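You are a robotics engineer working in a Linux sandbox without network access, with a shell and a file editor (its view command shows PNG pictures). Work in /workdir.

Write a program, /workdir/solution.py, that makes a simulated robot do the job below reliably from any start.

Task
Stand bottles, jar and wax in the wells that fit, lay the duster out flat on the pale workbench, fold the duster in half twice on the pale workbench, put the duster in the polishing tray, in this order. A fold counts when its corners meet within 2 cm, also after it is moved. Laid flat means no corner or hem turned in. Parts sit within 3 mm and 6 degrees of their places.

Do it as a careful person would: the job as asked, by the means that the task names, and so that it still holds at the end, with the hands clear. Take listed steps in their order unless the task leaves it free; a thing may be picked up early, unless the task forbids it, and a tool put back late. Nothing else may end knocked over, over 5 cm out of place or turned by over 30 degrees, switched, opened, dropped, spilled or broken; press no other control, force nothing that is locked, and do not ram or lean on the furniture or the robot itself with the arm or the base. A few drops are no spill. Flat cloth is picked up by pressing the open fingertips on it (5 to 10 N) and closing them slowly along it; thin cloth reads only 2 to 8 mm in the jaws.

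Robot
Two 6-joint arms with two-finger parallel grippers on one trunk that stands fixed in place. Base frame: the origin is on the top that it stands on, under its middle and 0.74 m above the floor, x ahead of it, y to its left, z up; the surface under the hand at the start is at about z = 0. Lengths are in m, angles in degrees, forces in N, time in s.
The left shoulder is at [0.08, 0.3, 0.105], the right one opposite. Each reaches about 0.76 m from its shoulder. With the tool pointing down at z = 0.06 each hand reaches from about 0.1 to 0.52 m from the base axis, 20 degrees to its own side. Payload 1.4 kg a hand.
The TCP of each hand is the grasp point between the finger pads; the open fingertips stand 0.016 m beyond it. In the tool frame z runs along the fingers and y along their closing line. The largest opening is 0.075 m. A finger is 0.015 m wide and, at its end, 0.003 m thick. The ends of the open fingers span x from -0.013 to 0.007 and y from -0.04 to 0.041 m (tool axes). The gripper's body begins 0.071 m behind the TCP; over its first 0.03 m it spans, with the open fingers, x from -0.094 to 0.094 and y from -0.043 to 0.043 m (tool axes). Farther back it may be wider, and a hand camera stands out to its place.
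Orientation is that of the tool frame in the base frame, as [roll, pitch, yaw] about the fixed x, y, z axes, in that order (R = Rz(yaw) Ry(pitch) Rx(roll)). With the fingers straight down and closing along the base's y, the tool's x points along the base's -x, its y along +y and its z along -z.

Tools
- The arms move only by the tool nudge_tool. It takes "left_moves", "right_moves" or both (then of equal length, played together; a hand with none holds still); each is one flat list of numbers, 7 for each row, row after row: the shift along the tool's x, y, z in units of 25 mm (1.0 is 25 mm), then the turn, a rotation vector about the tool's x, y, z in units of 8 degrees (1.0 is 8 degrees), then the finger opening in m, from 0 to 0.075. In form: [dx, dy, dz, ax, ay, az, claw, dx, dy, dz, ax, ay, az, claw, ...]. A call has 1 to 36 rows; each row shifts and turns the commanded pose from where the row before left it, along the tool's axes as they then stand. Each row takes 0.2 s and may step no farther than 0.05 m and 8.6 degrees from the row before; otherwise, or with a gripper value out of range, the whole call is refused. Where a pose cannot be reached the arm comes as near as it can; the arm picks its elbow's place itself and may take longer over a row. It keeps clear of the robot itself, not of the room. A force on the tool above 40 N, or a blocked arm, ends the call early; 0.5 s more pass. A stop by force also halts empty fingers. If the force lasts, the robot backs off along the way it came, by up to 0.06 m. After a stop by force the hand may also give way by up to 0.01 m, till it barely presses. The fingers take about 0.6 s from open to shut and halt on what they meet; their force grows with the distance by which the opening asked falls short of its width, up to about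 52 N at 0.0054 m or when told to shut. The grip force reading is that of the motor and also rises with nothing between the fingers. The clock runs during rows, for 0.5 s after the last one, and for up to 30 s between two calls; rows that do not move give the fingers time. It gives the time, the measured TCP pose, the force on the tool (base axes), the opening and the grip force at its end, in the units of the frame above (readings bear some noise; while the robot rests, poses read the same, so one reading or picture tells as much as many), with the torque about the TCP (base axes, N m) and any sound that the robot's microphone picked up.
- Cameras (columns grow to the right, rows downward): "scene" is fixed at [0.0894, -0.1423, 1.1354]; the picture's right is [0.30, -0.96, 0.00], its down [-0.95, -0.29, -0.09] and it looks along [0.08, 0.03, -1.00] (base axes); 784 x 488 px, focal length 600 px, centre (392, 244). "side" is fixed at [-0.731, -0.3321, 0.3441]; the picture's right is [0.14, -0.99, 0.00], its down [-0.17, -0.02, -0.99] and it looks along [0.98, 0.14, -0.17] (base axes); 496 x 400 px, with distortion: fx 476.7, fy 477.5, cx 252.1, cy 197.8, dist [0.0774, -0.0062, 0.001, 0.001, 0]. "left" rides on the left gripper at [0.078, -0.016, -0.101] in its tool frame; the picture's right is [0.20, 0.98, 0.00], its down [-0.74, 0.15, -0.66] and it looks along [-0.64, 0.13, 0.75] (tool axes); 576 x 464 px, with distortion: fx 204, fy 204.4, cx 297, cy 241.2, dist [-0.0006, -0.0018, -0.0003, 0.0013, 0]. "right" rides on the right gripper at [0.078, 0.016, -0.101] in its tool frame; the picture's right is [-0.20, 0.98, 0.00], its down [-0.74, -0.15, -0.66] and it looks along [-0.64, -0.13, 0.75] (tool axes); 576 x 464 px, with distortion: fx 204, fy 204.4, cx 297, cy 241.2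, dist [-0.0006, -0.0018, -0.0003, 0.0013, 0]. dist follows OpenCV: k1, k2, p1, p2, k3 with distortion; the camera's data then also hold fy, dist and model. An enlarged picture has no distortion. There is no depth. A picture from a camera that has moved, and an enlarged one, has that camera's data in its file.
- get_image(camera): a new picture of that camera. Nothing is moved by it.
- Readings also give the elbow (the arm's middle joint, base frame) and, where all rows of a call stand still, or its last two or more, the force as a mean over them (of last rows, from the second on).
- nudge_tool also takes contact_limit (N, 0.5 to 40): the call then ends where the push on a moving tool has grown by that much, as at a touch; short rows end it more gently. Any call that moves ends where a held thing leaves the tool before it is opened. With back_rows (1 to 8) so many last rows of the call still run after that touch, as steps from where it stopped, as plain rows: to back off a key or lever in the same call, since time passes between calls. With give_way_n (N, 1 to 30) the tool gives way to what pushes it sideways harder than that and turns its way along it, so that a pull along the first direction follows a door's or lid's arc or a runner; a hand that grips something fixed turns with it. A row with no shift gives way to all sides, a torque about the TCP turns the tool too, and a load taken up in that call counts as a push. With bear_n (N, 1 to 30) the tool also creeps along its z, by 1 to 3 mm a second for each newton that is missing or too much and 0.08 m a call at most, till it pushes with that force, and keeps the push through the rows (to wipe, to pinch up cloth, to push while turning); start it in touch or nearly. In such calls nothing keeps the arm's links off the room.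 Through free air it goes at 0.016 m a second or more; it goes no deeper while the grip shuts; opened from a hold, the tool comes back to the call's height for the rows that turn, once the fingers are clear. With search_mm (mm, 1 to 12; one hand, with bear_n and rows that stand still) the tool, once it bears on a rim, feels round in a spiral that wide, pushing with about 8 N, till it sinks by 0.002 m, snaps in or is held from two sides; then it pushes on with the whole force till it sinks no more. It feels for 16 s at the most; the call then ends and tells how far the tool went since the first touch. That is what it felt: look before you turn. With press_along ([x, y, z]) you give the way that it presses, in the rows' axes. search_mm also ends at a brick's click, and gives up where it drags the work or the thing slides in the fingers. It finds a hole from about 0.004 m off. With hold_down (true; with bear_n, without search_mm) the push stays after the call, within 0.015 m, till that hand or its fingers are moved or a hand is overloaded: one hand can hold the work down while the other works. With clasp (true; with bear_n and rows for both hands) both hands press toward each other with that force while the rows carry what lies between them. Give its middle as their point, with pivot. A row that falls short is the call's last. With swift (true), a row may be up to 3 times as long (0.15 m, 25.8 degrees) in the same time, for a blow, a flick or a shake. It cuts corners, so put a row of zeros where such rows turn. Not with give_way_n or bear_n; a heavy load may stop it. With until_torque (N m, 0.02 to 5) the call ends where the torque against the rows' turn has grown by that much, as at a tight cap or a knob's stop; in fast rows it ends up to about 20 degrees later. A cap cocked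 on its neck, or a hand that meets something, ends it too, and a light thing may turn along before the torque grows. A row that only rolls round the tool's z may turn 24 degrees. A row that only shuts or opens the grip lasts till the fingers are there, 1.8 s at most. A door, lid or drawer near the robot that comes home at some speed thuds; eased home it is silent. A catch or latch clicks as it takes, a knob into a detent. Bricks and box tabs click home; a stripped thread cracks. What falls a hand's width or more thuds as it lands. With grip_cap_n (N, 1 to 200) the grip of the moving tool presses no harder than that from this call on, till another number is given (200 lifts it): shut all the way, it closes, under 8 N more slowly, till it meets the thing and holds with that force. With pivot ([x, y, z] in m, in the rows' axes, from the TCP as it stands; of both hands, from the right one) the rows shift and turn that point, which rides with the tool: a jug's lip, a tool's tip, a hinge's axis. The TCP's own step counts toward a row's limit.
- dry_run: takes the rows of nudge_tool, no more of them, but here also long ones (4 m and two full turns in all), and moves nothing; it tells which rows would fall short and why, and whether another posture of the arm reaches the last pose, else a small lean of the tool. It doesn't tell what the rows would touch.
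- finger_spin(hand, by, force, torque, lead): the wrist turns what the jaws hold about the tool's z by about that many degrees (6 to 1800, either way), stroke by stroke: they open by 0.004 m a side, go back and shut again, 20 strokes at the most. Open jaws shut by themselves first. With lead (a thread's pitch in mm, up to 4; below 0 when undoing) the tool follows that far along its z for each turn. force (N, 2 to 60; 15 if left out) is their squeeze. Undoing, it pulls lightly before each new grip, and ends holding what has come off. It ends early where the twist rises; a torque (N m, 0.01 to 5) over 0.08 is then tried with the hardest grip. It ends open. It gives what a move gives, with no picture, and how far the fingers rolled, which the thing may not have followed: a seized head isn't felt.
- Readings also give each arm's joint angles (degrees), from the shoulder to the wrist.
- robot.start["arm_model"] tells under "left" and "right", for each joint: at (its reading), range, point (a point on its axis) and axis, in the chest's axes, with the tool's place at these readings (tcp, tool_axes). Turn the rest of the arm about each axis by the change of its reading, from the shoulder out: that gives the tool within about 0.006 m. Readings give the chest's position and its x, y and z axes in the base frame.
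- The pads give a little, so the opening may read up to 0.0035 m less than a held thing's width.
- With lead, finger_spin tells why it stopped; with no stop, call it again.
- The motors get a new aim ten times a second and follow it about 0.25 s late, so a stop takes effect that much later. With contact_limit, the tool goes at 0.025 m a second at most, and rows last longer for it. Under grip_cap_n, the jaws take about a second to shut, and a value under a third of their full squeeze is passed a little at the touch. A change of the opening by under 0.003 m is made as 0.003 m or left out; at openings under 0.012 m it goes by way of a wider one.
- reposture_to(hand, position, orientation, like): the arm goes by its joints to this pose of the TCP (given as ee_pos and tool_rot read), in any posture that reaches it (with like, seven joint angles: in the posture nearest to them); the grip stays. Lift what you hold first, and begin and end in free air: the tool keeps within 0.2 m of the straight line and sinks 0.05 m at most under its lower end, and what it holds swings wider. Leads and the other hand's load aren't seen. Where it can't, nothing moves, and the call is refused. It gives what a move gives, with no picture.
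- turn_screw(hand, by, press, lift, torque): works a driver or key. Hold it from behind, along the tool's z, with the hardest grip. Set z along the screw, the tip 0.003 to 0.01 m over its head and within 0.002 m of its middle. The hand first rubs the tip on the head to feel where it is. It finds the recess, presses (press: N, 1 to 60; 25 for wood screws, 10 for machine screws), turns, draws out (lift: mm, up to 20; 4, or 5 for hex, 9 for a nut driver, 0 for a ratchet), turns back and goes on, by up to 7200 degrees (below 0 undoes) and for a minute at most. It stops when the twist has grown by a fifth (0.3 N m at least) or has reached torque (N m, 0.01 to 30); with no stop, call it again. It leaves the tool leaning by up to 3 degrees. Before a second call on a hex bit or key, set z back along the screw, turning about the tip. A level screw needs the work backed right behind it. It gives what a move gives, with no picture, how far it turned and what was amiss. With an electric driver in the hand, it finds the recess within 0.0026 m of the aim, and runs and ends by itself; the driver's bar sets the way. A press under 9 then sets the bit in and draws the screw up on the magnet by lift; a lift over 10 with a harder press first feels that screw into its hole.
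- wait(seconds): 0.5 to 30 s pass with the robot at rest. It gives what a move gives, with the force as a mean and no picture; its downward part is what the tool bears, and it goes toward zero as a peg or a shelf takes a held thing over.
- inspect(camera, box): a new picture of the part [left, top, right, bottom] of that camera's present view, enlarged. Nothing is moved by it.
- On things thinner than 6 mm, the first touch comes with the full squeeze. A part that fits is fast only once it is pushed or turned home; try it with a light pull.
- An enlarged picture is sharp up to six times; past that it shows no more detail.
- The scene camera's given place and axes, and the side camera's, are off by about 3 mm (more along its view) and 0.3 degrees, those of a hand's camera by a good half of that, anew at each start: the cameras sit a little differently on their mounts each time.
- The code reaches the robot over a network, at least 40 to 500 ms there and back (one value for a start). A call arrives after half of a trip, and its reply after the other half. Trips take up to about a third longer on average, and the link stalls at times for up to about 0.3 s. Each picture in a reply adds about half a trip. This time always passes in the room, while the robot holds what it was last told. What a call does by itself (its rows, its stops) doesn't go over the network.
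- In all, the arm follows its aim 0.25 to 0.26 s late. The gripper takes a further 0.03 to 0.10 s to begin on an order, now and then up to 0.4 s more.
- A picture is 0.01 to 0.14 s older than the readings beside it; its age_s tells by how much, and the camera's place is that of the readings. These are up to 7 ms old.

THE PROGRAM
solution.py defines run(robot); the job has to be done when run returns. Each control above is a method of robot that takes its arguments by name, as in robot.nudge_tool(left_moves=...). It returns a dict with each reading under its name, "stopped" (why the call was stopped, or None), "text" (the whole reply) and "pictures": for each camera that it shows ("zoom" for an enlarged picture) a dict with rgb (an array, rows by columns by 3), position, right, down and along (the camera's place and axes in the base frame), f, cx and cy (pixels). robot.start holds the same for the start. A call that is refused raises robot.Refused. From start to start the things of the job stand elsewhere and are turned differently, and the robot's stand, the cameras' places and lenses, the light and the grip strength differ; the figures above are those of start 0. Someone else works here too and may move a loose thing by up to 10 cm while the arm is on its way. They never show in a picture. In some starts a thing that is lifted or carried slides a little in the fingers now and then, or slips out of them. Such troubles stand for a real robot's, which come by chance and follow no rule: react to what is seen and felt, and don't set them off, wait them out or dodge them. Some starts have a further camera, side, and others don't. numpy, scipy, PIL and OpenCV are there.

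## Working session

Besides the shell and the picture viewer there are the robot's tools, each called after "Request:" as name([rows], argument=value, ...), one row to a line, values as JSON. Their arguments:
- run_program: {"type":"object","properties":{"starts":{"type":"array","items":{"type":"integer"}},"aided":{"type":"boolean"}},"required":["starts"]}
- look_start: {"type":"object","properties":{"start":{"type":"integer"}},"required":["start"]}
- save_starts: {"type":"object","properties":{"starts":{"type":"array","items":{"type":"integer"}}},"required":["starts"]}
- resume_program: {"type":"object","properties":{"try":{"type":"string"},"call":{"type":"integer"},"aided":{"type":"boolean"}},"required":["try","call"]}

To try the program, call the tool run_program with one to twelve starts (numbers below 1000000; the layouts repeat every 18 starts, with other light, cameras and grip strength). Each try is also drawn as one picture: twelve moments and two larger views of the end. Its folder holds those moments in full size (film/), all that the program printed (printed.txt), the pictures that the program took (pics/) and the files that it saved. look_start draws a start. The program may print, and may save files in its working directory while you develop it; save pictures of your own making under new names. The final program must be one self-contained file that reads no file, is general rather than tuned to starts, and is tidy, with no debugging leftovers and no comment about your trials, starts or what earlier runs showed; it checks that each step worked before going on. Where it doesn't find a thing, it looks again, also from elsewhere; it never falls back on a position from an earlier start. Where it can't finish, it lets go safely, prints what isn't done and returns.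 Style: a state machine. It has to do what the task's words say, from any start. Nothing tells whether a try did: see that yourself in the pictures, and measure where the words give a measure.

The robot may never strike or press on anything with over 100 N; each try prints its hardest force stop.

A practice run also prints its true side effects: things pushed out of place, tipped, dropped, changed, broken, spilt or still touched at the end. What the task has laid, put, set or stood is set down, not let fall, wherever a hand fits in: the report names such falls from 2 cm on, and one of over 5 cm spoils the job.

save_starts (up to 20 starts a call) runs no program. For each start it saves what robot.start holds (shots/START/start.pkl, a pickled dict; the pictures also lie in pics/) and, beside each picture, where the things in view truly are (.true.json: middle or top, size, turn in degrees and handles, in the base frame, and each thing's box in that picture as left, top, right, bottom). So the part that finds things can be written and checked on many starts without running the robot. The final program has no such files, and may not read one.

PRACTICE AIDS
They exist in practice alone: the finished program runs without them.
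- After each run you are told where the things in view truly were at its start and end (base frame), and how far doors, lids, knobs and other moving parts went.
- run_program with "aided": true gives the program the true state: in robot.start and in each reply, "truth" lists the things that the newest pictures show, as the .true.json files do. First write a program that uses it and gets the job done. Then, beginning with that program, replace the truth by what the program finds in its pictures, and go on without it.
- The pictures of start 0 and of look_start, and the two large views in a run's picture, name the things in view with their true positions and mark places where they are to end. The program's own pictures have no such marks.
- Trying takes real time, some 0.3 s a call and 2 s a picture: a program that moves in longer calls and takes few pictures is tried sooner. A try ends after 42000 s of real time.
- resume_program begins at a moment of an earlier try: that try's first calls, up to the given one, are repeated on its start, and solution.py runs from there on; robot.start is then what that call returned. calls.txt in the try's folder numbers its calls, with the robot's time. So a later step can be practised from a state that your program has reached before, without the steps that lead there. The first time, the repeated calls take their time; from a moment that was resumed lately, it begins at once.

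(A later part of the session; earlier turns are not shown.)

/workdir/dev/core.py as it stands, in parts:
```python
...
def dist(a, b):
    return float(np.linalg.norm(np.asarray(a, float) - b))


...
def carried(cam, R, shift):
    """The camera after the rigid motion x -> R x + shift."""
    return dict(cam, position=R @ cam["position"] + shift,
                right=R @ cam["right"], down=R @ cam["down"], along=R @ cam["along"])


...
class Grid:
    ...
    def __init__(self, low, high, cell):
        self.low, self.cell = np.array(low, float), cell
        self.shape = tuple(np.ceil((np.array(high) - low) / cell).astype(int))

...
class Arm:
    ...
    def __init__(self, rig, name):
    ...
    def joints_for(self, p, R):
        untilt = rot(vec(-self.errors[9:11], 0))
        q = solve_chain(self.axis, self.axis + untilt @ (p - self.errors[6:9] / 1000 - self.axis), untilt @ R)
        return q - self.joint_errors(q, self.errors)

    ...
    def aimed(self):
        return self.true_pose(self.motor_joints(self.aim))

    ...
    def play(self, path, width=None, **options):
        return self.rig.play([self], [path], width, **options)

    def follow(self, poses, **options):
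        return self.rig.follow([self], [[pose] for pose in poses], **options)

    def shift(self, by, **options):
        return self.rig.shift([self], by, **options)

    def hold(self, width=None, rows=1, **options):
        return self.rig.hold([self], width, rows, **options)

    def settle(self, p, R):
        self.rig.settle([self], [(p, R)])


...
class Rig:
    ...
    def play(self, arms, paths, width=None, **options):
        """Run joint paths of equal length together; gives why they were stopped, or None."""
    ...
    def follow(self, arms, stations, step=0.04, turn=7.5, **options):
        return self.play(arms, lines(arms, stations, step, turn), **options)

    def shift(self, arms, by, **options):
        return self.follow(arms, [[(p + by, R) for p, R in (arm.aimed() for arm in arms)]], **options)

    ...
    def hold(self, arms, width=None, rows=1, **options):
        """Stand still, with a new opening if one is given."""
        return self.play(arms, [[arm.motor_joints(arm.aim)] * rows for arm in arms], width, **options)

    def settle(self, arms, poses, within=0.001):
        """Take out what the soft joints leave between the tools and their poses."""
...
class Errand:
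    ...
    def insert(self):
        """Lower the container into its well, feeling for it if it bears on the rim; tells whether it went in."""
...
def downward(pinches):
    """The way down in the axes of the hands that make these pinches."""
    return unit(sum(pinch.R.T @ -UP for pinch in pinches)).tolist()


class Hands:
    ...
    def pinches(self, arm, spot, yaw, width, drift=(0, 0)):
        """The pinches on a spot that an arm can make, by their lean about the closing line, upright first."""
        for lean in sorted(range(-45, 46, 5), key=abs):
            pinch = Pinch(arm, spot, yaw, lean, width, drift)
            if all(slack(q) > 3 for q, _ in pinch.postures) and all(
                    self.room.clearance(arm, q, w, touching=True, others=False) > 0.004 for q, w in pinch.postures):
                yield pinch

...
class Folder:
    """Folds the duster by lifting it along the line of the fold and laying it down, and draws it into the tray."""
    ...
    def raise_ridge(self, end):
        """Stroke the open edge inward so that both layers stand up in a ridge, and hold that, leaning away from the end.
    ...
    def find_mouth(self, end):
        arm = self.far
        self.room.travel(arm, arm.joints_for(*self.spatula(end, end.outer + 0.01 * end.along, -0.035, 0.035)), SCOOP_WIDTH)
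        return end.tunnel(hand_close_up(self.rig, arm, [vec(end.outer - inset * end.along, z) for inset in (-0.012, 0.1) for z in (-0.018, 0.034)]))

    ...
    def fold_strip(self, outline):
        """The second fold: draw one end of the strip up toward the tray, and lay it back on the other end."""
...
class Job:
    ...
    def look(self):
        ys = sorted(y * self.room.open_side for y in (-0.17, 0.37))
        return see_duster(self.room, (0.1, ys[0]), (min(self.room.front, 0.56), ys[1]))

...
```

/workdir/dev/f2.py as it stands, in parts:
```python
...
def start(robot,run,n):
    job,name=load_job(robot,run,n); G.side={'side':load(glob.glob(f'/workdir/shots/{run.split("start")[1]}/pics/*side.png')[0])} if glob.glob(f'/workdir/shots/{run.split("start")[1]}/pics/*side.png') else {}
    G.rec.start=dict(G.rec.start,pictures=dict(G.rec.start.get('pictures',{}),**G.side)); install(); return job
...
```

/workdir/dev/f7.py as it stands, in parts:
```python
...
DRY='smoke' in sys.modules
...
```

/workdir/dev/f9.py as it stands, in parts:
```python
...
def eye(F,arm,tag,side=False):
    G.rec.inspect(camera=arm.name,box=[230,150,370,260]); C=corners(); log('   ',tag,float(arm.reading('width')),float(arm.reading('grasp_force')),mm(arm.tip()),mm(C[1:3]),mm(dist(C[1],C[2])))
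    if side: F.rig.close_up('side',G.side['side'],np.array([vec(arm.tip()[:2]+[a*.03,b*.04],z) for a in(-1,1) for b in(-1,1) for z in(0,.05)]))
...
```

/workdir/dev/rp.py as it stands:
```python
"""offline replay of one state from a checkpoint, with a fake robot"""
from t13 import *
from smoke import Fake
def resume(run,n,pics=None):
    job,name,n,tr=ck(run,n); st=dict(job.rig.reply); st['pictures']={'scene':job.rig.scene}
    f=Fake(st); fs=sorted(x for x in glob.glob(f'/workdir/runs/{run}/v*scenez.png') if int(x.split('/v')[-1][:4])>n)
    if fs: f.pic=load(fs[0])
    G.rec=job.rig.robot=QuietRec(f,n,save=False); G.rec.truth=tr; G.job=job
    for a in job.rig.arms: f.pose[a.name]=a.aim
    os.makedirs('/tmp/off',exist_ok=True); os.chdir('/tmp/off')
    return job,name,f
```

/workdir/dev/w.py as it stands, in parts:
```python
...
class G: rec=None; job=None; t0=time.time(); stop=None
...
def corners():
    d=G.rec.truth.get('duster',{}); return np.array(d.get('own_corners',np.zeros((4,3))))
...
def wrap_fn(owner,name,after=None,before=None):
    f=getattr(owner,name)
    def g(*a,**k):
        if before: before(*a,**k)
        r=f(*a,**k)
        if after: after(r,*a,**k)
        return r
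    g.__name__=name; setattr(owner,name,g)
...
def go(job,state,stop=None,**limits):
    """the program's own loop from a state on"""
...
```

```bash
cd /workdir; cat dev/f9.py dev/f2.py dev/w.py; cut -c1-220 runs/113_start9/log.txt
```

```text
from f7 import *
def eye(F,arm,tag,side=False):
    G.rec.inspect(camera=arm.name,box=[230,150,370,260]); C=corners(); log('   ',tag,float(arm.reading('width')),float(arm.reading('grasp_force')),mm(arm.tip()),mm(C[1:3]),mm(dist(C[1],C[2])))
    if side: F.rig.close_up('side',G.side['side'],np.array([vec(arm.tip()[:2]+[a*.03,b*.04],z) for a in(-1,1) for b in(-1,1) for z in(0,.05)]))
def scoop(F,end):
    arm,(pinches,closed)=F.far,F.raise_ridge(end); mouth,corner,height=F.find_mouth(end); D=SCOOP_DEPTH
    pose=functools.partial(F.spatula,end,mouth)
    arm.follow([pose(-0.02,0.012),pose(-0.014,0.003)],step=0.012); arm.settle(*pose(-0.014,0.003)); arm.follow([pose(D,0.003)],step=0.006); eye(F,arm,'in')
    arm.follow([pose(D,0.012)],step=0.005); eye(F,arm,'lifted',True)
    for inset in(0.02,0.012,0.005):
        pose=functools.partial(F.spatula,end,corner-inset*end.along); arm.follow([pose(D,0.012)],step=0.004); eye(F,arm,'traced %d'%(1000*inset),True)
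    arm.play([arm.joints_for(*pose(D,0.012,w)) for w in(0.025,0.018,0.013)],[0.025,0.018,0.013])
    for w in(0.003,):
        arm.play([arm.joints_for(*pose(D,0.012,w))]*4,w); eye(F,arm,'ask %.1f'%(1000*w),True)
    F.near.follow([pinches[-1].pose(z,closed) for z in(0.03,0.08)],step=0.015); F.near.holding=False
    arm.follow([pose(D,0.025,0)],step=0.01); eye(F,arm,'up',True)
    for w in(0.0015,0.0):
        arm.hold(0.008,2); arm.hold(w,5); eye(F,arm,'ask %.1f'%(1000*w),True)
    arm.hold(rows=2,grip_cap_n=40); arm.hold(rows=2,grip_cap_n=200); eye(F,arm,'full',True)
    arm.hold(rows=4,grip_cap_n=6); eye(F,arm,'cap 6',True)
    arm.holding=True
from w import *
def peek(F,tag,at,size=0.2,top=0.06):
    rig=F.rig; pts=np.array([vec(at[:2]+np.array([a*.11,b*size]),z) for a in(-1,1) for b in(-1,1) for z in(0,top)])
    if 'side' in G.side: rig.close_up('side',G.side['side'],pts)
    else: rig.close_up('scene',rig.scene,pts)
    log(' ',tag,[float(a.reading('width')) for a in rig.arms],[mm(a.tip()) for a in rig.arms],mm(corners()),gaps())
GIVE=(3,10,4)
def ridge(F,outline,gather=0.07,bias=0.0,force=7,end=0.09):
    sheet=Sheet(outline); right,left=sheet.ends(vec(0,1)); along=unit(left-right); middle=sheet.middle+bias*toward(heading(along)-90)
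    P=F.hands.together(*(F.hands.pinches(arm,middle+arm.side*(end+gather/2)*along,heading(along)-90,OPEN,-arm.side*gather/2*along) for arm in F.rig.arms))
    log('ridge',[(mm(p.spot),p.lean) for p in P])
    F.hands.come_down(P)
    steps=np.linspace(0,1,9); F.hands.press(P,vec([0]*9,steps,1,1),None,force)
    peek(F,'pushed',middle)
    F.rig.rise(F.rig.arms,0.07); peek(F,'left',middle)
def wishes(F,spots,z,w,yaw=0): return [Wish(arm,vec(spots[arm is F.near],z),upright(yaw),w,GIVE) for arm in F.rig.arms]
def straddle(F,outline,z=0.02,bias=0.0):
    sheet=Sheet(outline); closed,loose=sheet.ends(vec(1,0)); across=unit(loose-closed); off=vec(0,bias*F.side); arms=F.rig.arms
    spots=[closed+0.022*across+off,loose-0.019*across+off]
    course=grant(F.room,[wishes(F,spots,h,OPEN,heading(across)) for h in(z,0.045,0.07,0.09)])[::-1]
    log('straddle',mm(spots))
    for arm,pose in zip(arms,course[0]): F.room.travel(arm,arm.joints_for(*pose),OPEN)
    F.rig.follow(arms,course[1:3],step=0.015); F.rig.settle(arms,course[2])
    F.rig.follow(arms,course[3:],step=0.01); F.rig.settle(arms,course[3]); peek(F,'down',sheet.middle)
    F.rig.hold(arms,vec(np.arange(0.069,0.0125,-0.007),0,0,0),12); F.rig.hold(arms,rows=2,grip_cap_n=40); F.rig.hold(arms,grip_cap_n=200); peek(F,'shut',sheet.middle)
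    for a in arms: a.holding=True
    return spots
def abreast(F,x,span,stations):
    return grant(F.room,[wishes(F,[vec(x+k*span/2,F.side*y) for k in(-1,1)],z,w) for y,z,w in stations])
def lay(F,spots,L=0.15):
    (x,y),span=np.mean(spots,0)*[1,F.side],dist(*spots)+0.003; arms=F.rig.arms
    lift=[(y,z,0) for z in(0.04,0.08,0.13,L+0.025)]
    lay=[(y,z,0) for y,z in((0.1,L+0.025),(0.18,L+0.022),(0.265,L+0.018),(0.26,L+0.003),(0.17,L-0.022),(0.11,0.09),(0.06,0.045),(0.025,0.015))]
    leave=[(0.01,0.02,0.03),(-0.02,0.022,0.03),(-0.045,0.028,0.03),(-0.05,0.07,0.03)]
    course=abreast(F,x,span,lift+lay+leave)
    F.hands.run(arms,lines(arms,course[:4]+course[3:4]*3,0.02,7.5)); peek(F,'hang',vec(x,y*F.side),0.12,0.2)
    F.hands.run(arms,lines(arms,course[4:7]+course[6:7]*3,0.025,7.5)); peek(F,'out',vec(x,0.25*F.side),0.12,0.2)
    F.hands.run(arms,lines(arms,course[7:9],0.015,7.5)); peek(F,'touch',vec(x,0.2*F.side),0.12,0.16)
    F.hands.run(arms,lines(arms,course[9:-4],0.02,7.5))
    F.release(course[-4:],0.03)
def start(robot,run,n):
    job,name=load_job(robot,run,n); G.side={'side':load(glob.glob(f'/workdir/shots/{run.split("start")[1]}/pics/*side.png')[0])} if glob.glob(f'/workdir/shots/{run.split("start")[1]}/pics/*side.png') else {}
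    G.rec.start=dict(G.rec.start,pictures=dict(G.rec.start.get('pictures',{}),**G.side)); install(); return job
def lag(F,tag,at,pic=True):
    rig=F.rig; pts=np.array([vec(at[:2]+np.array([a*.03,b*.05]),z) for a in(-1,1) for b in(-1,1) for z in(0,0.045)])
    rig.close_up('side',G.side['side'],pts); C=corners(); o=np.argsort(C[:,1]); lo,hi=sorted(o[:2]),sorted(o[2:])
    log('   ',tag,'w',float(F.near.reading('width')),'z',mm(F.near.tip()[2]),'len',mm([C[0,1]-C[1,1],C[3,1]-C[2,1]]),'d',mm((C[0]-C[3])[:2]),mm((C[1]-C[2])[:2]))
def trial(F,spot,yaw,ends,force,z,pace=0.005):
    H,arm=F.hands,F.near; log('trial',mm(spot),ends,force,z); p=F.upright_pinch(arm,spot,yaw,OPEN)
    if arm.tip()[2]>0.1: F.come_over(p,0.014)
    else: arm.hold(OPEN,2); arm.follow([p.pose(0.014)]); arm.settle(*p.pose(0.014))
    arm.follow([p.pose(0.006)],step=0.008); lag(F,'before',spot)
    for end in ends:
        arm.hold(OPEN,3); H.stroke([p],closing(OPEN,end,pace),force); arm.follow([p.pose(z)]*2,step=0.008); lag(F,'stroke',spot)
    ws=vec(np.arange(end-0.008,0.013,-0.008),0,0,0); arm.hold(ws,len(ws)); arm.hold(rows=2,grip_cap_n=40); arm.hold(grip_cap_n=200); lag(F,'shut',spot)
    arm.follow([p.pose(0.06)],step=0.015); lag(F,'up',vec(spot,0)); arm.follow([p.pose(0.012)],step=0.015)
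    for k,w in enumerate((0.025,0.025,0.03)):
        arm.follow([p.pose(0.014)]); arm.hold(w,2); arm.follow([p.pose(0.005)],step=0.008); H.stroke([p],[w]*7+list(np.arange(w,OPEN,0.007))+[OPEN]*2,6)
    arm.follow([p.pose(0.03)],step=0.015); lag(F,'undone',spot)
def come_over(F,pinch,height,hold_z=0.03):
    arm,other,pose=pinch.arm,F.rig.other(pinch.arm),pinch.pose(height)
    ws=[Wish(arm,vec(pinch.spot,0.065),pinch.R,pinch.width,(10,10,10))]
    if other.holding:
        place=vec(other.tip()[:2],hold_z)
        aside=grant(F.room,[[Wish(other,place,upright(other.attitude[0]),give=(3,10,3)),Wish(arm,vec(pinch.spot,0.008),pose[1],pinch.width,FIXED)]])[0][0]
        log('   aside',ang(aside[1])); other.follow([aside],step=0.015); other.settle(*aside); ws.append(Wish(other,place,aside[1],give=FIXED))
    F.room.travel(arm,arm.joints_for(*grant(F.room,[ws])[0][0]),pinch.width)
    arm.follow([pose],step=0.015); arm.settle(*pose)
def ang(Rm):
    yaw=heading(Rm[:,1])-90; roll=np.degrees(np.arcsin(Rm[2,1])); z=rot_z(-yaw)@Rm[:,2]
    return 'yaw%4d roll%4d lean%4d'%(yaw,roll,np.degrees(np.arctan2(z[0],-z[2])))
def ruck2(F,p,ends,z):
    H,arm=F.hands,p.arm; come_over(F,p,0.016); arm.follow([p.pose(0.006)],step=0.008); lag(F,'before',p.spot)
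    for k,end in enumerate(ends):
        if k: arm.follow([p.pose(0.018)]*2,step=0.008); arm.hold(OPEN,3); arm.follow([p.pose(0.007)],step=0.008)
        H.stroke([p],closing(OPEN,end,0.005),8); lag(F,'stroke',p.spot)
    arm.follow([p.pose(z+0.005)]*2,step=0.008); lag(F,'raised',p.spot)
    arm.hold(0.0,3); H.clamp([p],0.0); lag(F,'shut',p.spot); log('   w',[float(a.reading('width')) for a in F.rig.arms])
def take2(F,o,ends_e,ends_c,z=0.018,bias=0.0,lean_c=0):
    closed,loose=Sheet(o).ends(vec(1,0)); v=unit(loose-closed); off=vec(0,bias*F.side)
    spots=[closed+0.022*v+off,loose-0.018*v+off]
    ruck2(F,F.upright_pinch(F.near,spots[1],heading(v),OPEN),ends_e,z)
    ruck2(F,Pinch(F.far,spots[0],heading(v),lean_c,OPEN),ends_c,z)
    return spots
def strokes(F,p,ends):
    H,arm=F.hands,p.arm; arm.follow([p.pose(0.006)],step=0.008)
    for k,end in enumerate(ends):
        if k: arm.follow([p.pose(0.018)]*2,step=0.008); arm.hold(OPEN,3); arm.follow([p.pose(0.007)],step=0.008)
        H.stroke([p],closing(OPEN,end,0.005),8); lag(F,'stroke',p.spot); log('     tip',mm(arm.tip()),mm(corners()[:,:2]))
def shut(F,p,z,lean):
    arm=p.arm; q=Pinch(arm,p.spot,p.yaw,lean,OPEN)
    arm.follow([p.pose(z+0.005),q.pose(z+0.002)],step=0.008); arm.settle(*q.pose(z))
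    for k in range(4):
        arm.hold(vec(0.013,0,0,0),4); F.hands.clamp([q],0.0); lag(F,'shut',p.spot); log('     w',[float(a.reading('width')) for a in F.rig.arms],mm(arm.tip()),mm(corners()[:,:2]))
        if arm.reading('width')<0.005: break
        arm.hold(0.025,2); arm.follow([(q.pose(z)[0]+[0,0.005*(-1)**k,0],q.pose(z)[1])])
def take3(F,o,ends_e,ends_c,z=0.018,bias=0.0,lean_e=-42,lean_c=10,lean_c2=30):
    closed,loose=Sheet(o).ends(vec(1,0)); v=unit(loose-closed); off=vec(0,bias*F.side)
    spots=[closed+0.022*v+off,loose-0.018*v+off]
    p=F.upright_pinch(F.near,spots[1],heading(v),OPEN); F.come_over(p,0.016); strokes(F,p,ends_e); shut(F,p,z,lean_e)
    p=Pinch(F.far,spots[0],heading(v),lean_c,OPEN); arm=F.far
    log('   gaps',[mm(F.room.clearance(arm,arm.joints_for(*p.pose(h)),OPEN,touching=True)) for h in(0,0.03,0.065)],mm(F.room.clearance(F.near,F.near.motor_joints(),0,touching=True,others=False)))
    ws=[Wish(arm,vec(p.spot,0.065),p.R,OPEN,(10,10,10)),Wish(F.near,F.near.tip(),F.near.pose()[1],give=FIXED)]
    F.room.travel(arm,arm.joints_for(*grant(F.room,[ws])[0][0]),OPEN); arm.follow([p.pose(0.016)],step=0.015); arm.settle(*p.pose(0.016))
    strokes(F,p,ends_c); shut(F,p,z,lean_c2)
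    return spots
def shut(F,p,z):
    arm=p.arm; arm.follow([p.pose(z+0.005)]*2,step=0.008)
    for k in range(4):
        ws=vec(np.arange(arm.width-0.004,0.0125,-0.004),0,0,0); arm.hold(ws,len(ws)); F.hands.clamp([p],0.0); lag(F,'shut',p.spot); log('     w',[float(a.reading('width')) for a in F.rig.arms],mm(arm.tip()),mm(corners()[:,:2]))
        if arm.reading('width')<0.005: break
        arm.hold(0.025,2); arm.follow([(p.pose(z+0.005)[0]+[0,0.005*(-1)**k,0],p.pose(z)[1])])
def take3(F,o,ends_e,ends_c,z=0.018,bias=0.0,lean_c=20):
    closed,loose=Sheet(o).ends(vec(1,0)); v=unit(loose-closed); off=vec(0,bias*F.side)
    spots=[closed+0.022*v+off,loose-0.018*v+off]
    p=F.upright_pinch(F.near,spots[1],heading(v),OPEN); F.come_over(p,0.016); strokes(F,p,ends_e); shut(F,p,z)
    p=Pinch(F.far,spots[0],heading(v),lean_c,OPEN); arm=F.far
    aside=grant(F.room,[[Wish(F.near,vec(spots[1],0.025),upright(heading(v)),give=(3,10,3)),Wish(arm,vec(p.spot,0.012),p.R,OPEN,FIXED)]])[0][0]
    log('   aside',ang(aside[1])); F.near.follow([aside],step=0.015); F.near.settle(*aside)
    held=Wish(F.near,vec(spots[1],0.025),aside[1],give=FIXED)
    way=[c[0] for c in grant(F.room,[[Wish(arm,vec(p.spot-[0,dy*F.side],h),p.R,OPEN,(10,10,10)),held] for dy,h in((0,0.05),(0.03,0.07),(0.08,0.09))])][::-1]
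    F.room.travel(arm,arm.joints_for(*way[0]),OPEN); arm.follow(way[1:]+[p.pose(0.018)],step=0.015); arm.settle(*p.pose(0.018)); lag(F,'over',p.spot); peek(F,'over',p.spot+[0.07,0])
    strokes(F,p,ends_c); shut(F,p,z)
    return spots
"""dev wrapper round the real program: logs, overlays, checkpoints"""
from h import *
import core
from core import *
import traceback
class G: rec=None; job=None; t0=time.time(); stop=None
def log(*a):
    with open('log.txt','a') as f: print(G.rec.n if G.rec else '',*a,file=f)
def mm(a): return str(np.rint(1000*np.asarray(a,float)).astype(int).tolist()).replace(' ','')
def corners():
    d=G.rec.truth.get('duster',{}); return np.array(d.get('own_corners',np.zeros((4,3))))
def gaps():
    C=corners(); return [int(1000*dist(C[i],C[j])) for i,j in itertools.combinations(range(4),2)]
class QuietRec(Rec):
    def __getattr__(s,name):
        if name.startswith('__'): raise AttributeError(name)
        def call(**k):
            rep=getattr(s.r,name)(**k); s.n+=1; s.note(rep); s.last=rep
            if s.save and name in('get_image','inspect'):
                c=list(rep['pictures'].values())[0]; f=f"v{s.n:04d}_{k['camera']}{'z' if name=='inspect' else ''}"
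                cv2.imwrite(f+'.png',c['rgb'][...,::-1])
                json.dump({**{a:(b.tolist() if hasattr(b,'tolist') else b) for a,b in c.items() if a!='rgb'},'truth':rep.get('truth'),'r':s.readings},open(f+'.json','w'))
            if name in('nudge_tool','wait'):
                odd=[l for l in rep['text'].split('\n') if l.strip() and not l.startswith(('clock','left_','right_','chest','left joints','right joints','stops so far'))]
                if odd: log('   !',' | '.join(odd)[:260])
                s.readings={a:b for a,b in rep.items() if a.startswith(('left','right'))}
            return rep
        return call
def wrap_fn(owner,name,after=None,before=None):
    f=getattr(owner,name)
    def g(*a,**k):
        if before: before(*a,**k)
        r=f(*a,**k)
        if after: after(r,*a,**k)
        return r
    g.__name__=name; setattr(owner,name,g)
def overlay(o,*a,**k):
    d=G.rec.truth.get('duster',{}); g=o.grid; im=o.rgb[::-1,::-1,::-1].copy()
    def uv(q): i=g.index(q); return (int(g.shape[1]-1-i[1]),int(g.shape[0]-1-i[0]))
    for k,q in enumerate(d.get('own_corners',[])): cv2.circle(im,uv(q),3,(255,0,0),1); cv2.putText(im,str(k),uv(q),0,0.5,(255,0,0),1)
    for t in o.tips(): cv2.line(im,uv(t.place),uv(t.place+0.02*toward(t.inward)),(0,0,255),1)
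    try: s=Sheet(o); fit=f'{mm(s.lengths)} stray {1000*s.stray:.0f} whole {int(s.whole)}'
    except Exception as e: fit=repr(e)
    G.last=(f'o{G.rec.n:04d}.png',im,uv); cv2.imwrite(G.last[0],im)
    log('see',mm(corners()),d.get('lies_open'),'top',d.get('top_z'),'share %.2f'%o.share,fit,gaps())
def note_take(H,P,*a,**k):
    C=corners(); log('take',[(p.arm.name[0],mm(p.spot),int(p.yaw),p.lean,'c%d:%d'%(np.linalg.norm(C[:,:2]-p.spot,axis=1).argmin(),1000*np.linalg.norm(C[:,:2]-p.spot,axis=1).min())) for p in P])
    if hasattr(G,'last'):
        f,im,uv=G.last
        for p in P:
            a,b=(uv(p.spot+k*p.width/2*toward(p.yaw+90)) for k in(1,-1)); cv2.line(im,a,b,(0,150,0) if p.arm.side>0 else (150,0,150),2)
        cv2.imwrite(f,im)
def install():
    wrap_fn(core,'see_duster',overlay)
    wrap_fn(Hands,'take',lambda r,H,P,*a,**k:log('  widths',[p.arm.reading('width') for p in P]),note_take)
    wrap_fn(Spreader,'lay_outward',before=lambda s,p:log('  outward span %.3f turn %d'%(p.span,p.turn)))
    wrap_fn(Spreader,'lay_inward',before=lambda s,p,*g:log('  inward',*g,'span %.3f turn %d'%(p.span,p.turn)))
    wrap_fn(Errand,'run',before=lambda e:log('errand',e.thing.name,e.arm.name,e.lean,np.round(e.yaws),len(e.stops)))
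    wrap_fn(Errand,'insert',lambda r,e:log('  insert',r,mm(e.arm.pose()[0]-e.pose(e.room.tray.well(e.thing),0)[0]),e.arm.reading('width')))
    wrap_fn(Container,'fit_top',lambda r,t,cam,l,top:log('  top',mm(r[0]-top[:2]),'%.2f'%r[1]) if cam['position'][2]<0.5 else 0)
    wrap_fn(core,'find_containers',lambda r,room:log('wells',[mm((t.foot-room.tray.well(t))[:2]) for t in room.tray.containers],mm(room.tray.middle),'%.0f'%room.tray.yaw))
    wrap_fn(core,'slide_tray',lambda r,room,g,*a:log('slid',mm(room.tray.middle),'%.0f'%room.tray.yaw,'front %.3f'%room.front))
    def peek(tag):
        def f(r,F,*a,**k):
            rig=F.rig; at=np.mean([a.tip() for a in rig.arms if a.tip()[2]<0.25],0)
            pts=np.array([vec(at[:2]+[a*.13,b*.13],z) for a in(-1,1) for b in(-1,1) for z in(0,at[2]+0.03)])
            if 'side' in G.rec.start['pictures']: rig.close_up('side',G.rec.start['pictures']['side'],pts)
            else: rig.close_up('scene',rig.scene,pts)
            log(' ',tag,[a.reading('width') for a in rig.arms],[mm(a.tip()) for a in rig.arms],mm(corners()),gaps())
        return f
    wrap_fn(Folder,'grip_hem',peek('hem'))
    def mark(F,tag):
        if tag in('before','in','traced','shut'):
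            F.far.hold(); G.rec.inspect(camera=F.far.name,box=[180,110,420,290]); log('   ',tag,[float(a.reading('width')) for a in F.rig.arms],mm(F.far.tip()),mm(corners()))
            if tag in('before','shut') and 'side' in G.rec.start['pictures']: F.rig.close_up('side',G.rec.start['pictures']['side'],np.array([vec(F.far.tip()[:2]+[a*.06,F.side*b],z) for a in(-1,1) for b in(-.03,.15) for z in(0,.06)]))
        else: peek(tag)(0,F)
    Folder.mark=mark
    wrap_fn(End,'tunnel',lambda r,e,cam:log('  tunnel',mm(r[0]),'corner',mm(r[1]),'h',mm(r[2]),'outer',mm(e.outer),mm(corners())))
    wrap_fn(Folder,'trailing_corner',lambda r,F,e:log('  trailing',mm(r[0]),'%.1f'%r[1],'expected',mm(e),mm(corners())))
    wrap_fn(Folder,'release',peek('released'),lambda F,*a:peek('laid')(0,F))
    wrap_fn(Hands,'push',before=lambda H,P:log('push',[(mm(p.spot),mm(p.drift[:2]),p.yaw,p.lean) for p in P]))
    wrap_fn(Spreader,'toss',before=lambda *a:log('toss'))
    for name in STATES:
        def make(name,f=getattr(Job,name)):
            def g(job):
                G.job=job; rec=job.rig.robot; job.rig.robot=None
                pickle.dump((job,name,rec.n,rec.truth),open(f'ck{rec.n:04d}.pkl','wb')); job.rig.robot=rec
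                log('==',name,'t=%.0f wall %.0f cpu %.0f'%(rec.clock,time.time()-G.t0,time.process_time()))
                if name==G.stop: return 'done'
                try: return f(job)
                except Exception as e:
                    log('  XX',repr(e),'<',' < '.join(fr.name for fr in traceback.extract_tb(e.__traceback__)[::-1] if fr.name!='g')); raise
            g.__name__=name; return g
        setattr(Job,name,make(name))
def fresh(robot,stop=None,**limits):
    for k,v in limits.items(): STATES[k]=(v,STATES[k][1])
    G.rec=QuietRec(robot); G.stop=stop; install(); core.run(G.rec); log('end')
def load_job(robot,run,n):
    job,name,n,tr=pickle.load(open(f'/workdir/runs/{run}/ck{n:04d}.pkl','rb')); G.rec=job.rig.robot=QuietRec(robot,n); G.rec.truth=tr; G.job=job
    return job,name
def go(job,state,stop=None,**limits):
    """the program's own loop from a state on"""
    G.stop=stop; entered=dict.fromkeys(STATES,0)
    while state!='done':
        entered[state]+=1
        if entered[state]>limits.get(state,STATES[state][0]): log('limit',state); break
        try: state=getattr(job,state)()
        except (Setback,G.rec.r.Refused) as t: job.let_go()
    log('end')
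330 == fold_again t=629 wall 4 cpu 0
333 see [[374,205,1],[373,-152,1],[374,-155,4],[374,199,6]] 0.51 top 0.006 share 0.50 [177,354,175,354] stray 3 whole 1 [357, 360, 7, 4, 351, 354]
333 push [('[291,25]', '[-9,152]', -90, 0)]
340 == fold_again t=652 wall 52 cpu 1
342 see [[372,349,1],[367,-4,1],[368,-7,5],[372,343,6]] 0.52 top 0.006 share 0.49 [175,349,176,352] stray 3 whole 1 [353, 356, 7, 5, 347, 350]
351   tunnel [316,-10] corner [363,-10] h 11 outer [372,-4] [[373,346,1],[357,-6,1],[360,-8,5],[372,341,5]]
355     in 0.032 0.1 [316,18,16] [[347,-1,1],[359,-7,7]] 15
357     lifted 0.032 0.1 [317,19,24] [[341,0,3],[360,-6,13]] 22
360     traced 20 0.032 0.0 [344,20,24] [[351,4,19],[369,0,25]] 19
363     traced 12 0.032 0.1 [352,20,24] [[353,1,19],[368,-2,20]] 15
366     traced 5 0.032 0.0 [359,20,24] [[356,2,19],[370,-1,20]] 14
370     ask 3.0 0.0026 1.1 [359,12,12] [[355,1,20],[369,-1,22]] 14
374     up 0.0026 1.5 [359,12,22] [[355,0,29],[369,-2,31]] 14
378     ask 1.5 0.0019 38.3 [358,11,22] [[353,0,29],[366,-3,32]] 14
382     ask 0.0 0.0019 51.4 [359,12,23] [[355,2,30],[369,-2,32]] 15
386     full 0.0019 51.2 [359,12,23] [[355,2,30],[369,-2,32]] 15
389     cap 6 0.0022 7.5 [358,11,22] [[354,1,29],[368,-2,31]] 14
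399     hem0 0.0406 0.1 [210,8,11] [[355,2,27],[369,-2,29]] 15
401     hem1 0.0019 50.8 [209,23,0] [[355,2,27],[369,-2,29]] 15
404   hem [0.0019, 0.0022] ['[210,28,9]', '[359,12,20]'] [[362,341,1],[355,2,27],[369,-2,29],[362,335,6]] [340, 344, 7, 14, 333, 337]
406   raised [0.0019, 0.0022] ['[210,-169,150]', '[364,-175,159]'] [[362,78,1],[358,-178,171],[371,-178,176],[362,72,6]] [307, 310, 7, 13, 299, 302]
407   trailing [364,78] 2.3 expected [372,70] [[362,78,1],[358,-178,171],[371,-178,176],[362,72,6]]
409   arc [0.0019, 0.0022] ['[207,-57,97]', '[359,-54,110]'] [[362,78,1],[355,-57,123],[368,-56,127],[362,72,6]] [182, 184, 7, 13, 174, 176]
411   low [0.0019, 0.0022] ['[204,19,22]', '[356,23,34]'] [[362,78,1],[354,20,47],[367,21,50],[362,72,6]] [74, 75, 7, 13, 66, 67]
413   laid [0.0016, 0.0026] ['[203,40,8]', '[355,52,15]'] [[362,79,1],[354,49,28],[368,49,29],[362,73,4]] [41, 41, 6, 14, 34, 35]
415   released [0.0192, 0.0186] ['[199,101,50]', '[353,115,56]'] [[364,87,1],[348,76,15],[365,86,4],[363,82,2]] [23, 3, 5, 22, 20, 4]
415 == bring_tray t=747 wall 464 cpu 5
415 end
419 see [[364,87,1],[348,76,15],[365,86,4],[363,82,2]] 0.26 top 0.034 share 0.25 [177,174,175,174] stray 3 whole 1 [23, 3, 5, 22, 20, 4]
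```

```bash
cd /workdir; cat parts/20_arm.py; cat dev/f7.py | head -30; cat dev/dry.py
```

```text
# ---------------------------------------------------------------------- arms

UPPER_ARM, FOREARM, FOREARM_BEND, WRIST = 0.264, 0.2523, 13.76, 0.0738
WRIST_TO_TCP = np.array([0.044, 0.0, 0.1667])
FINGERTIP = np.array([-0.003, 0.0, 0.016])
JOINT_LOW = np.array([-140.0, -80.0, 26.0, -83.0, -80.0, -113.0])
JOINT_HIGH = np.array([140.0, 112.0, 168.0, 83.0, 80.0, 113.0])
OPEN = 0.075
# Spread of the errors that an arm is calibrated for: joint zeros (degrees), base shift (mm),
# base tilt (degrees), elbow sag (degrees per metre of lever), camera mount (mm, degrees).
ERROR_SPREAD = vec([0.4, 0.5, 1.0, 3, 2.5, 3], [10, 8, 3], [0.25, 0.25], [2.0], [1.7] * 3, [0.2] * 3)


def chain(axis, q):
    """TCP, tool axes and the places of shoulder, elbow, wrist and hand for joint angles q."""
    turn = rot_z(q[0])
    shoulder = axis + 0.02 * turn[:, 0]
    elbow = shoulder + UPPER_ARM * turn @ rot_y(q[1])[:, 2]
    wrist = elbow + FOREARM * turn @ rot_y(q[1] + q[2] - FOREARM_BEND)[:, 2]
    pitch = turn @ rot_y(q[1] + q[2] + q[3])
    hand = wrist + WRIST * pitch[:, 2]
    R = pitch @ rot_x(q[4]) @ rot_z(q[5])
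    return hand + R @ WRIST_TO_TCP, R, (shoulder, elbow, wrist, hand)


def solve_chain(axis, p, R):
    """Joint angles for a pose; where it is too far, the elbow's angle lies beyond its limit."""
    hand = p - R @ WRIST_TO_TCP - axis
    yaw = heading(hand)
    local = rot_z(-yaw) @ R
    swing = np.degrees(np.arcsin(np.clip(-local[1, 2], -1, 1)))
    pitch = wrap(heading([local[2, 2], local[0, 2]]) - 120) + 120
    roll = heading((rot_x(-swing) @ rot_y(-pitch) @ local)[:, 0])
    out, up = vec(np.hypot(hand[0], hand[1]) - 0.02, hand[2]) - WRIST * toward(pitch)[::-1]
    cosine = (out ** 2 + up ** 2 - UPPER_ARM ** 2 - FOREARM ** 2) / (2 * UPPER_ARM * FOREARM)
    bend = np.degrees(np.arccos(np.clip(cosine, -1, 1))) - 200 * max(cosine - 1, 0)
    shoulder = heading([up, out]) - heading(vec(UPPER_ARM, 0) + FOREARM * toward(bend))
    return vec(yaw, shoulder, bend + FOREARM_BEND, pitch - shoulder - bend - FOREARM_BEND, swing, roll)


def slack(q):
    """Degrees that the nearest joint has left to its limit."""
    return float(min((q - JOINT_LOW).min(), (JOINT_HIGH - q).min()))


class Arm:
    """One arm, commanded in true poses; its calibration turns them into motor poses."""

    def __init__(self, rig, name):
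        self.rig, self.name = rig, name
        self.side = 1 if name == "left" else -1
        self.axis = np.array([0.06, 0.3 * self.side, 0.105])
        self.errors = np.zeros(len(ERROR_SPREAD))
        self.sightings = []
        self.calibrated = self.holding = self.fell_short = False
        self.attitude = 0.0, 0.0
        self.width = min(self.reading("width"), OPEN)
        self.aim = p, R = self.motor_pose()
        self.camera = carried(rig.reply["pictures"][name], R.T, -R.T @ p)
        self.rest = None, None

    def reading(self, what):
        return self.rig.reply[f"{self.name}_{what}"]

    def motor_pose(self):
        roll, pitch, yaw = self.reading("tool_rot")
        return vec(self.reading("ee_pos")), rot_z(yaw) @ rot_y(pitch) @ rot_x(roll)

    def motor_joints(self, pose=None):
        return solve_chain(self.axis, *(pose or self.motor_pose()))

    def bearing(self, place):
        return heading(np.asarray(place)[:2] - self.axis[:2])

    def radius(self, place):
        return dist(np.asarray(place)[:2], self.axis[:2])

    @staticmethod
    def joint_errors(q, errors):
        lever = FOREARM * np.sin(np.radians(q[1] + q[2] - FOREARM_BEND)) + 0.1 * np.sin(np.radians(q[1:4].sum()))
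        return errors[:6] + vec(0, 0, errors[11] * (lever - 0.25), 0, 0, 0)

    def true_pose(self, q, errors=None):
        errors = self.errors if errors is None else errors
        p, R, _ = chain(self.axis, q + self.joint_errors(q, errors))
        tilt = rot(vec(errors[9:11], 0))
        return self.axis + tilt @ (p - self.axis) + errors[6:9] / 1000, tilt @ R

    def joints_for(self, p, R):
        untilt = rot(vec(-self.errors[9:11], 0))
        q = solve_chain(self.axis, self.axis + untilt @ (p - self.errors[6:9] / 1000 - self.axis), untilt @ R)
        return q - self.joint_errors(q, self.errors)

    def pose(self):
        return self.true_pose(self.motor_joints())

    def aimed(self):
        return self.true_pose(self.motor_joints(self.aim))

    def tip(self):
        p, R = self.pose()
        return p + R @ FINGERTIP

    def raised(self, height):
        """The aimed pose with the fingertips higher, pitched outward if the arm needs that."""
        p, R = self.aimed()
        tip, across = p + R @ FINGERTIP + height * UP, vec(toward(self.bearing(p) - 90), 0)
        poses = [(tip - axes @ FINGERTIP, axes) for axes in (rot(across * pitch) @ R for pitch in range(0, 31, 2))]
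        return max(poses, key=lambda pose: min(slack(self.joints_for(*pose)), 2))

    def true_camera(self, cam, q, errors=None):
        """A picture of this hand's camera with the camera put where it truly was."""
        errors = self.errors if errors is None else errors
        p0, R0, _ = chain(self.axis, q)
        p, R = self.true_pose(q, errors)
        turn = R @ rot(errors[15:18]) @ R0.T
        offset = R0.T @ (cam["position"] - p0) + errors[12:15] / 1000
        return carried(cam, turn, p + R @ offset - turn @ cam["position"])

    def learn(self, cam, q, seen, covariance):
        """Add a measured place of the hand camera and fit the arm's errors to all so far."""
        bare = [{k: c[k] for k in ("position", "right", "down", "along")} for c in (cam, seen)]
        weight = np.linalg.inv(np.linalg.cholesky(covariance + np.diag([0.6] * 3 + [0.04] * 3)))
        self.sightings.append((bare[0], q, bare[1], weight))
        self.errors = least_squares(self.misfit, self.errors, loss="soft_l1", f_scale=2.0,
                                    x_scale=ERROR_SPREAD).x

    def misfit(self, errors):
        parts = [errors / ERROR_SPREAD]
        for cam, q, seen, weight in self.sightings:
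            model = self.true_camera(cam, q, errors)
            turn = sum(np.outer(model[k], seen[k]) for k in ("right", "down", "along"))
            parts.append(weight @ vec(1000 * (model["position"] - seen["position"]), rotvec(turn)))
        return np.concatenate(parts)

    def spheres(self, q, width):
        """Centres and radii of balls that enclose the arm; the fingers' ten come first."""
        p, R = self.true_pose(q)
        shoulder, elbow, wrist, hand = chain(self.axis, q)[2]
        crank = elbow + 0.06 * rot_z(q[0]) @ rot_y(q[1] + q[2] - 90)[:, 2]
        finger = [(-0.003, 0.002, 0.008, 0.008), (-0.012, 0.005, -0.012, 0.014), (-0.008, 0.01, -0.036, 0.015),
                  (-0.04, 0.01, -0.035, 0.016), (-0.078, 0.01, -0.05, 0.016)]
        balls = [(x, s * (width / 2 + y), z, r) for x, y, z, r in finger for s in (-1, 1)]
        balls += [(x, y, -0.08, 0.026) for x in (-0.02, -0.07) for y in (-0.02, 0.02)]
        balls += [(0.085, -0.016 * self.side, -0.105, 0.02), (0.035, 0, -0.115, 0.015), (-0.044, 0, -0.12, 0.035)]
        balls = np.array(balls)
        motor = hand - 0.066 * rot_z(q[0]) @ rot_y(q[1:4].sum())[:, 0]
        links = [motor, hand, wrist, elbow, crank]
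        links += [a + (b - a) * t for a, b in ((shoulder, elbow), (crank, wrist)) for t in (0.25, 0.5, 0.75)]
        return (np.vstack([p + balls[:, :3] @ R.T, links]),
                vec(balls[:, 3], 0.043, 0.045, 0.05, 0.055, 0.045, [0.04] * 6))

    def resting_spheres(self):
        if self.rest[0] is not self.aim:
            self.rest = self.aim, self.spheres(self.motor_joints(self.aim), OPEN)
        return self.rest[1]

    def sweep(self, q0, q1):
        """Joint angles, one set for each row, along a straight line in joint space."""
        poses = [chain(self.axis, q0 + (q1 - q0) * k / 8)[:2] for k in range(9)]
        longest = max(max(dist(a[0], b[0]) / 0.044, np.linalg.norm(rotvec(a[1].T @ b[1])) / 8)
                      for a, b in zip(poses, poses[1:]))
        count = int(max(1, np.ceil(8 * longest)))
        return [q0 + (q1 - q0) * k / count for k in range(1, count + 1)]

    def rows(self, path, widths):
        rows, (p0, R0) = [], self.aim
        for q, self.width in zip(path, widths):
            p1, R1, _ = chain(self.axis, q)
            rows += vec(R0.T @ (p1 - p0) / 0.025, rotvec(R0.T @ R1) / 8, self.width).tolist()
            p0, R0 = p1, R1
        return rows

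    def note_aim(self, path, options):
        """Keep track of the commanded pose, which a stop or a press leaves off the path's end."""
        text, (now, axes) = self.rig.reply["text"], self.motor_pose()
        p, R = chain(self.axis, path[-1])[:2]
        if "the measured one" in text:
            p, R = now, axes
        elif self.rig.reply["stopped"] or "search_mm" in options:
            p, R = now, min((chain(self.axis, q) for q in path), key=lambda pose: dist(pose[0], now))[1]
        elif "bear_n" in options:
            p = vec(p[:2], now[2])
        self.aim, self.fell_short = (p, R), f"{self.name} hand out of reach" in text and dist(p, now) > 0.015

    def play(self, path, width=None, **options):
        return self.rig.play([self], [path], width, **options)

    def follow(self, poses, **options):
        return self.rig.follow([self], [[pose] for pose in poses], **options)

    def shift(self, by, **options):
        return self.rig.shift([self], by, **options)

    def hold(self, width=None, rows=1, **options):
        return self.rig.hold([self], width, rows, **options)

    def settle(self, p, R):
        self.rig.settle([self], [(p, R)])


def lines(arms, stations, step, turn):
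    """For each arm the joint angles, row by row, along straight lines through its poses."""
    paths, last = [[] for _ in arms], [arm.aimed() for arm in arms]
    for poses in stations:
        moves = [(p1 - p0, rotvec(R0.T @ R1)) for (p0, R0), (p1, R1) in zip(last, poses)]
        count = int(np.ceil(max(max(np.linalg.norm(d) / step, np.linalg.norm(w) / turn, 1) for d, w in moves)))
        for arm, path, (p, R), (d, w) in zip(arms, paths, last, moves):
            path += [arm.joints_for(p + d * k / count, R @ rot(w * k / count)) for k in range(1, count + 1)]
        last = poses
    return paths


class Rig:
    """The robot's calls, with the last readings kept."""

    def __init__(self, robot):
        self.robot, self.reply = robot, robot.start
        self.scene = robot.start["pictures"]["scene"]
        self.arms = [Arm(self, "left"), Arm(self, "right")]

    def other(self, arm):
        return self.arms[arm is self.arms[0]]

    def play(self, arms, paths, width=None, **options):
        """Run joint paths of equal length together; gives why they were stopped, or None."""
        if any(min(map(slack, path)) < min(slack(arm.motor_joints(arm.aim)), 0) - 2 for arm, path in zip(arms, paths)):
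            raise Setback("a pose on the way is out of reach")
        widths = [np.broadcast_to(arm.width if width is None else width, len(paths[0])) for arm in arms]
        for first in range(0, len(paths[0]), 36):
            parts = [path[first:first + 36] for path in paths]
            moves = {f"{arm.name}_moves": arm.rows(part, w[first:]) for arm, part, w in zip(arms, parts, widths)}
            self.reply = self.robot.nudge_tool(**moves, **options)
            for arm, part in zip(arms, parts):
                arm.note_aim(part, options)
            if self.reply["stopped"]:
                return self.reply["stopped"]
        return "a hand fell short of its pose" if any(arm.fell_short for arm in arms) else None

    def follow(self, arms, stations, step=0.04, turn=7.5, **options):
        return self.play(arms, lines(arms, stations, step, turn), **options)

    def shift(self, arms, by, **options):
        return self.follow(arms, [[(p + by, R) for p, R in (arm.aimed() for arm in arms)]], **options)

    def rise(self, arms, height, **options):
        return self.follow(arms, [[arm.raised(height) for arm in arms]], step=0.015, **options)

    def hold(self, arms, width=None, rows=1, **options):
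        """Stand still, with a new opening if one is given."""
        return self.play(arms, [[arm.motor_joints(arm.aim)] * rows for arm in arms], width, **options)

    def settle(self, arms, poses, within=0.001):
        """Take out what the soft joints leave between the tools and their poses."""
        for _ in range(3):
            if all(dist(p, now) < within and np.linalg.norm(rotvec(axes.T @ R)) < 700 * within
                   for (p, R), (now, axes) in zip(poses, (arm.pose() for arm in arms))):
                break
            for arm in arms:
                arm.aim = arm.motor_pose()
            if self.follow(arms, [poses]):
                break

    def picture(self, camera):
        return self.robot.get_image(camera=camera)["pictures"][camera]

    def close_up(self, camera, view, points, pad=4):
        """An enlarged picture of the part of a view that holds the points."""
        size = np.array(view["rgb"].shape[1::-1])
        pixels = project(view, points)
        low = np.clip(pixels.min(0) - pad, 0, size - 24)
        high = np.clip(pixels.max(0) + pad, low + 24, size)
        return self.robot.inspect(camera=camera, box=[int(v) for v in (*low, *high)])["pictures"]["zoom"]

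from f2 import *
def shot(F,tag,at,size=(0.1,0.12),z=(0,0.3),scene=False):
    rig=F.rig; pts=np.array([vec(at[:2]+np.array([a,b])*size,h) for a in(-1,1) for b in(-1,1) for h in z])
    if 'side' in G.side: rig.close_up('side',G.side['side'],pts)
    if scene or 'side' not in G.side: rig.close_up('scene',rig.scene,pts)
    log(' ',tag,[float(a.reading('width')) for a in rig.arms],[mm(a.tip()) for a in rig.arms],mm(corners()),gaps())
import f3
DRY='smoke' in sys.modules
def shove(F,o,way):
    m=Sheet(o).middle
    F.hands.push([next(F.hands.pinches(F.near,m+[0,F.side*0.1],-90*F.side,OPEN,way))])
def closed_corner(F,job):
    for k in range(3):
        o=job.look(); C=Sheet(o).corners; inner=C[np.argsort(C[:,0])[:2]]; a,b=inner[np.argsort(inner[:,1]*F.side)]
        along=unit(b-a); inward=toward(heading(along)-90*F.side)
        g=f3.EdgeGrip(F.near,o.edge_from(a+0.016*along,inward)+[0,0.08*DRY],inward,0.032+0.004*k,[(0.041+0.004*k,-0.002),(0.028,-0.002),(0.013,0.001)])
        f3.scoop(F,g,8,'M1',False)
        if F.near.reading('width')>0.001: return g
        F.near.holding=False; F.rig.rise([F.near],0.04)
def lift(F,p,stations):
    for k,(x,y,z,lean) in enumerate(stations):
        F.hands.carry([F.near],[[vec(x,y*F.side,z,-90*F.side,lean)]],0.015); F.near.hold(rows=3)
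        shot(F,'lift',F.near.tip()+[0,0.04*F.side,0],z=(0,z+0.03),scene=k>1)
def air_grip(F,lean=60,depth=0.018):
    arm,H=F.far,F.hands; C=corners(); two=C[np.argsort(np.linalg.norm(C-F.near.tip(),axis=1)+np.abs(C[:,1]-F.near.tip()[1]))[:2]]
    if os.getcwd()=='/tmp/off': two=np.array([F.near.tip()+[0.01,-0.02,-0.16]]*2)
    corner=two.mean(0); up=unit(F.near.tip()-corner); yaw=90*F.side
    R=attitude(yaw,lean); inward=unit(vec(0,F.side,0)-up*up[1]*F.side); goal=corner+0.025*up+depth*inward
    log('air',mm(two),mm(goal))
    def pose(back): return goal-back*R[:,2]-R@FINGERTIP,R
"""run solution.py against the fake robot from a checkpoint"""
from rp import *
import f2,runpy
def start(robot,run,n):
    job,name,f=resume(run,n); G.side={'side':job.rig.scene}; G.rec.start['pictures']={'scene':job.rig.scene}; install(); return job
f2.start=start
if os.path.exists('/tmp/off/log.txt'): os.remove('/tmp/off/log.txt')
t=time.time(); runpy.run_path('/workdir/solution.py')['run'](None); print('%.0f s cpu, %d rows'%(time.time()-t,G.rec.r.rows))
```

```bash
cd /workdir; cat > dev/f10.py <<'EOF'
from f9 import *
def scoop(F,end):
    arm,(pinches,closed)=F.far,F.raise_ridge(end); mouth,corner,height=F.find_mouth(end); D=SCOOP_DEPTH; near=F.near
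    pose=functools.partial(F.spatula,end,mouth)
    arm.follow([pose(-0.02,0.012),pose(-0.014,0.003)],step=0.012); arm.settle(*pose(-0.014,0.003)); arm.follow([pose(D,0.003)],step=0.006); eye(F,arm,'in')
    p=pinches[-1]; ws=vec(np.arange(near.width,OPEN,0.0033),OPEN,OPEN); z=(near.aimed()[0]+near.aimed()[1]@FINGERTIP)[2]
    near.play([near.joints_for(*p.pose(z,1-w/OPEN)) for w in ws],ws,bear_n=6,press_along=downward([p]),hold_down=True); eye(F,arm,'undone',True)
    for inset in(0.025,0.01):
        pose=functools.partial(F.spatula,end,end.outer-inset*end.along+end.inward*((corner-end.outer)@end.inward)); arm.follow([pose(D,0.006)],step=0.004); eye(F,arm,'traced %d'%(1000*inset),inset<0.02)
    widths=vec(np.arange(SCOOP_WIDTH-0.006,0.0125,-0.006),0.003,0.003,0.003)
    arm.play([arm.joints_for(*pose(D,0.006+0.15*(SCOOP_WIDTH-w),w)) for w in widths],widths); eye(F,arm,'ask 3')
    arm.hold(0.0,3,grip_cap_n=12); eye(F,arm,'shut')
    near.follow([p.pose(z) for z in(0.03,0.08)],step=0.015); near.holding=False
    arm.follow([pose(D,0.025,0)],step=0.01); eye(F,arm,'up',True)
    arm.holding=True
def even(F):
    arm=F.far; C=corners()
    if dist(C[1],C[2])<0.007 and not DRY: return
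    arm.hold(0.008,2); arm.hold(0.003,4); eye(F,arm,'light')
    for k in range(2):
        arm.shift(vec(0.006,0,0),step=0.003); eye(F,arm,'pulled')
    arm.hold(0.0,3); arm.shift(vec(-0.008,0,0),step=0.004); eye(F,arm,'regrip',True)
EOF
cat > solution.py <<'EOF'
import sys; sys.path.insert(0,'/workdir/dev')
import f2,os
from f10 import *
def run(robot):
    job=f2.start(robot,'085_start9',330); job.folder.__init__(job.hands); F=job.folder; Folder.scoop=scoop
    wrap_fn(Folder,'grip_hem',after=lambda r,F,p:even(F))
    if DRY:
        G.rec.r.pic=carried(G.rec.r.pic,np.eye(3),vec(-0.005,0.153,0)); End.tunnel=lambda e,cam:(e.outer-0.05*e.along,e.outer,0.012); core.hand_picture=lambda rig,arm: G.rec.r.pic
        return F.fold_strip(job.look())
    go(job,'fold_again',stop='bring_tray',fold_again=2,park_tray=0,spread_duster=0); job.look()
EOF
dev/py dev/dry.py 2>&1 | tail -5
```

```text
5 s cpu, 355 rows
```

Request:
resume_program(try="085_start9", call=330, aided=true)

```text
start 9: the program ran to its end; ended at 760 s after 82 calls; force stops 0; side effects: none; picture: runs/114_start9/film.png
truly, at the start (base frame, m): polishing tray middle [0.243, -0.012, 0.014], turned 29.0 degrees; shellac bottle middle [0.284, 0.028, 0.054], turned 29.0 degrees; oil bottle middle [0.244, -0.119, 0.046], turned 29.0 degrees; pumice jar middle [0.323, -0.065, 0.034], turned 29.0 degrees; wax stick middle [0.201, -0.029, 0.044], turned 29.0 degrees; duster middle [0.294, 0.571, 0.017], its own corners [[0.241, 0.458, 0.001], [0.215, 0.587, 0.001], [0.411, 0.645, 0.001], [0.406, 0.59, 0.001]], 27% lying open; pale workbench top [0.16, 0.345, 0.0], turned -90.0 degrees; polishing tray top [0.26, -0.043, 0.006], turned 29.0 degrees
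truly, at the end (base frame, m): polishing tray middle [0.279, -0.295, 0.014], turned 90.0 degrees; shellac bottle middle [0.162, -0.38, 0.054], turned 61.0 degrees; oil bottle middle [0.162, -0.325, 0.046], turned 78.0 degrees; pumice jar middle [0.162, -0.265, 0.034], turned 86.0 degrees; wax stick middle [0.162, -0.205, 0.044], turned 97.0 degrees; duster middle [0.275, 0.026, 0.004], its own corners [[0.386, 0.104, 0.001], [0.207, -0.035, 0.019], [0.376, 0.092, 0.014], [0.384, 0.096, 0.005]], 27% lying open; pale workbench top [0.16, 0.345, 0.0], turned -90.0 degrees; polishing tray top [0.315, -0.295, 0.006], turned 90.0 degrees
```

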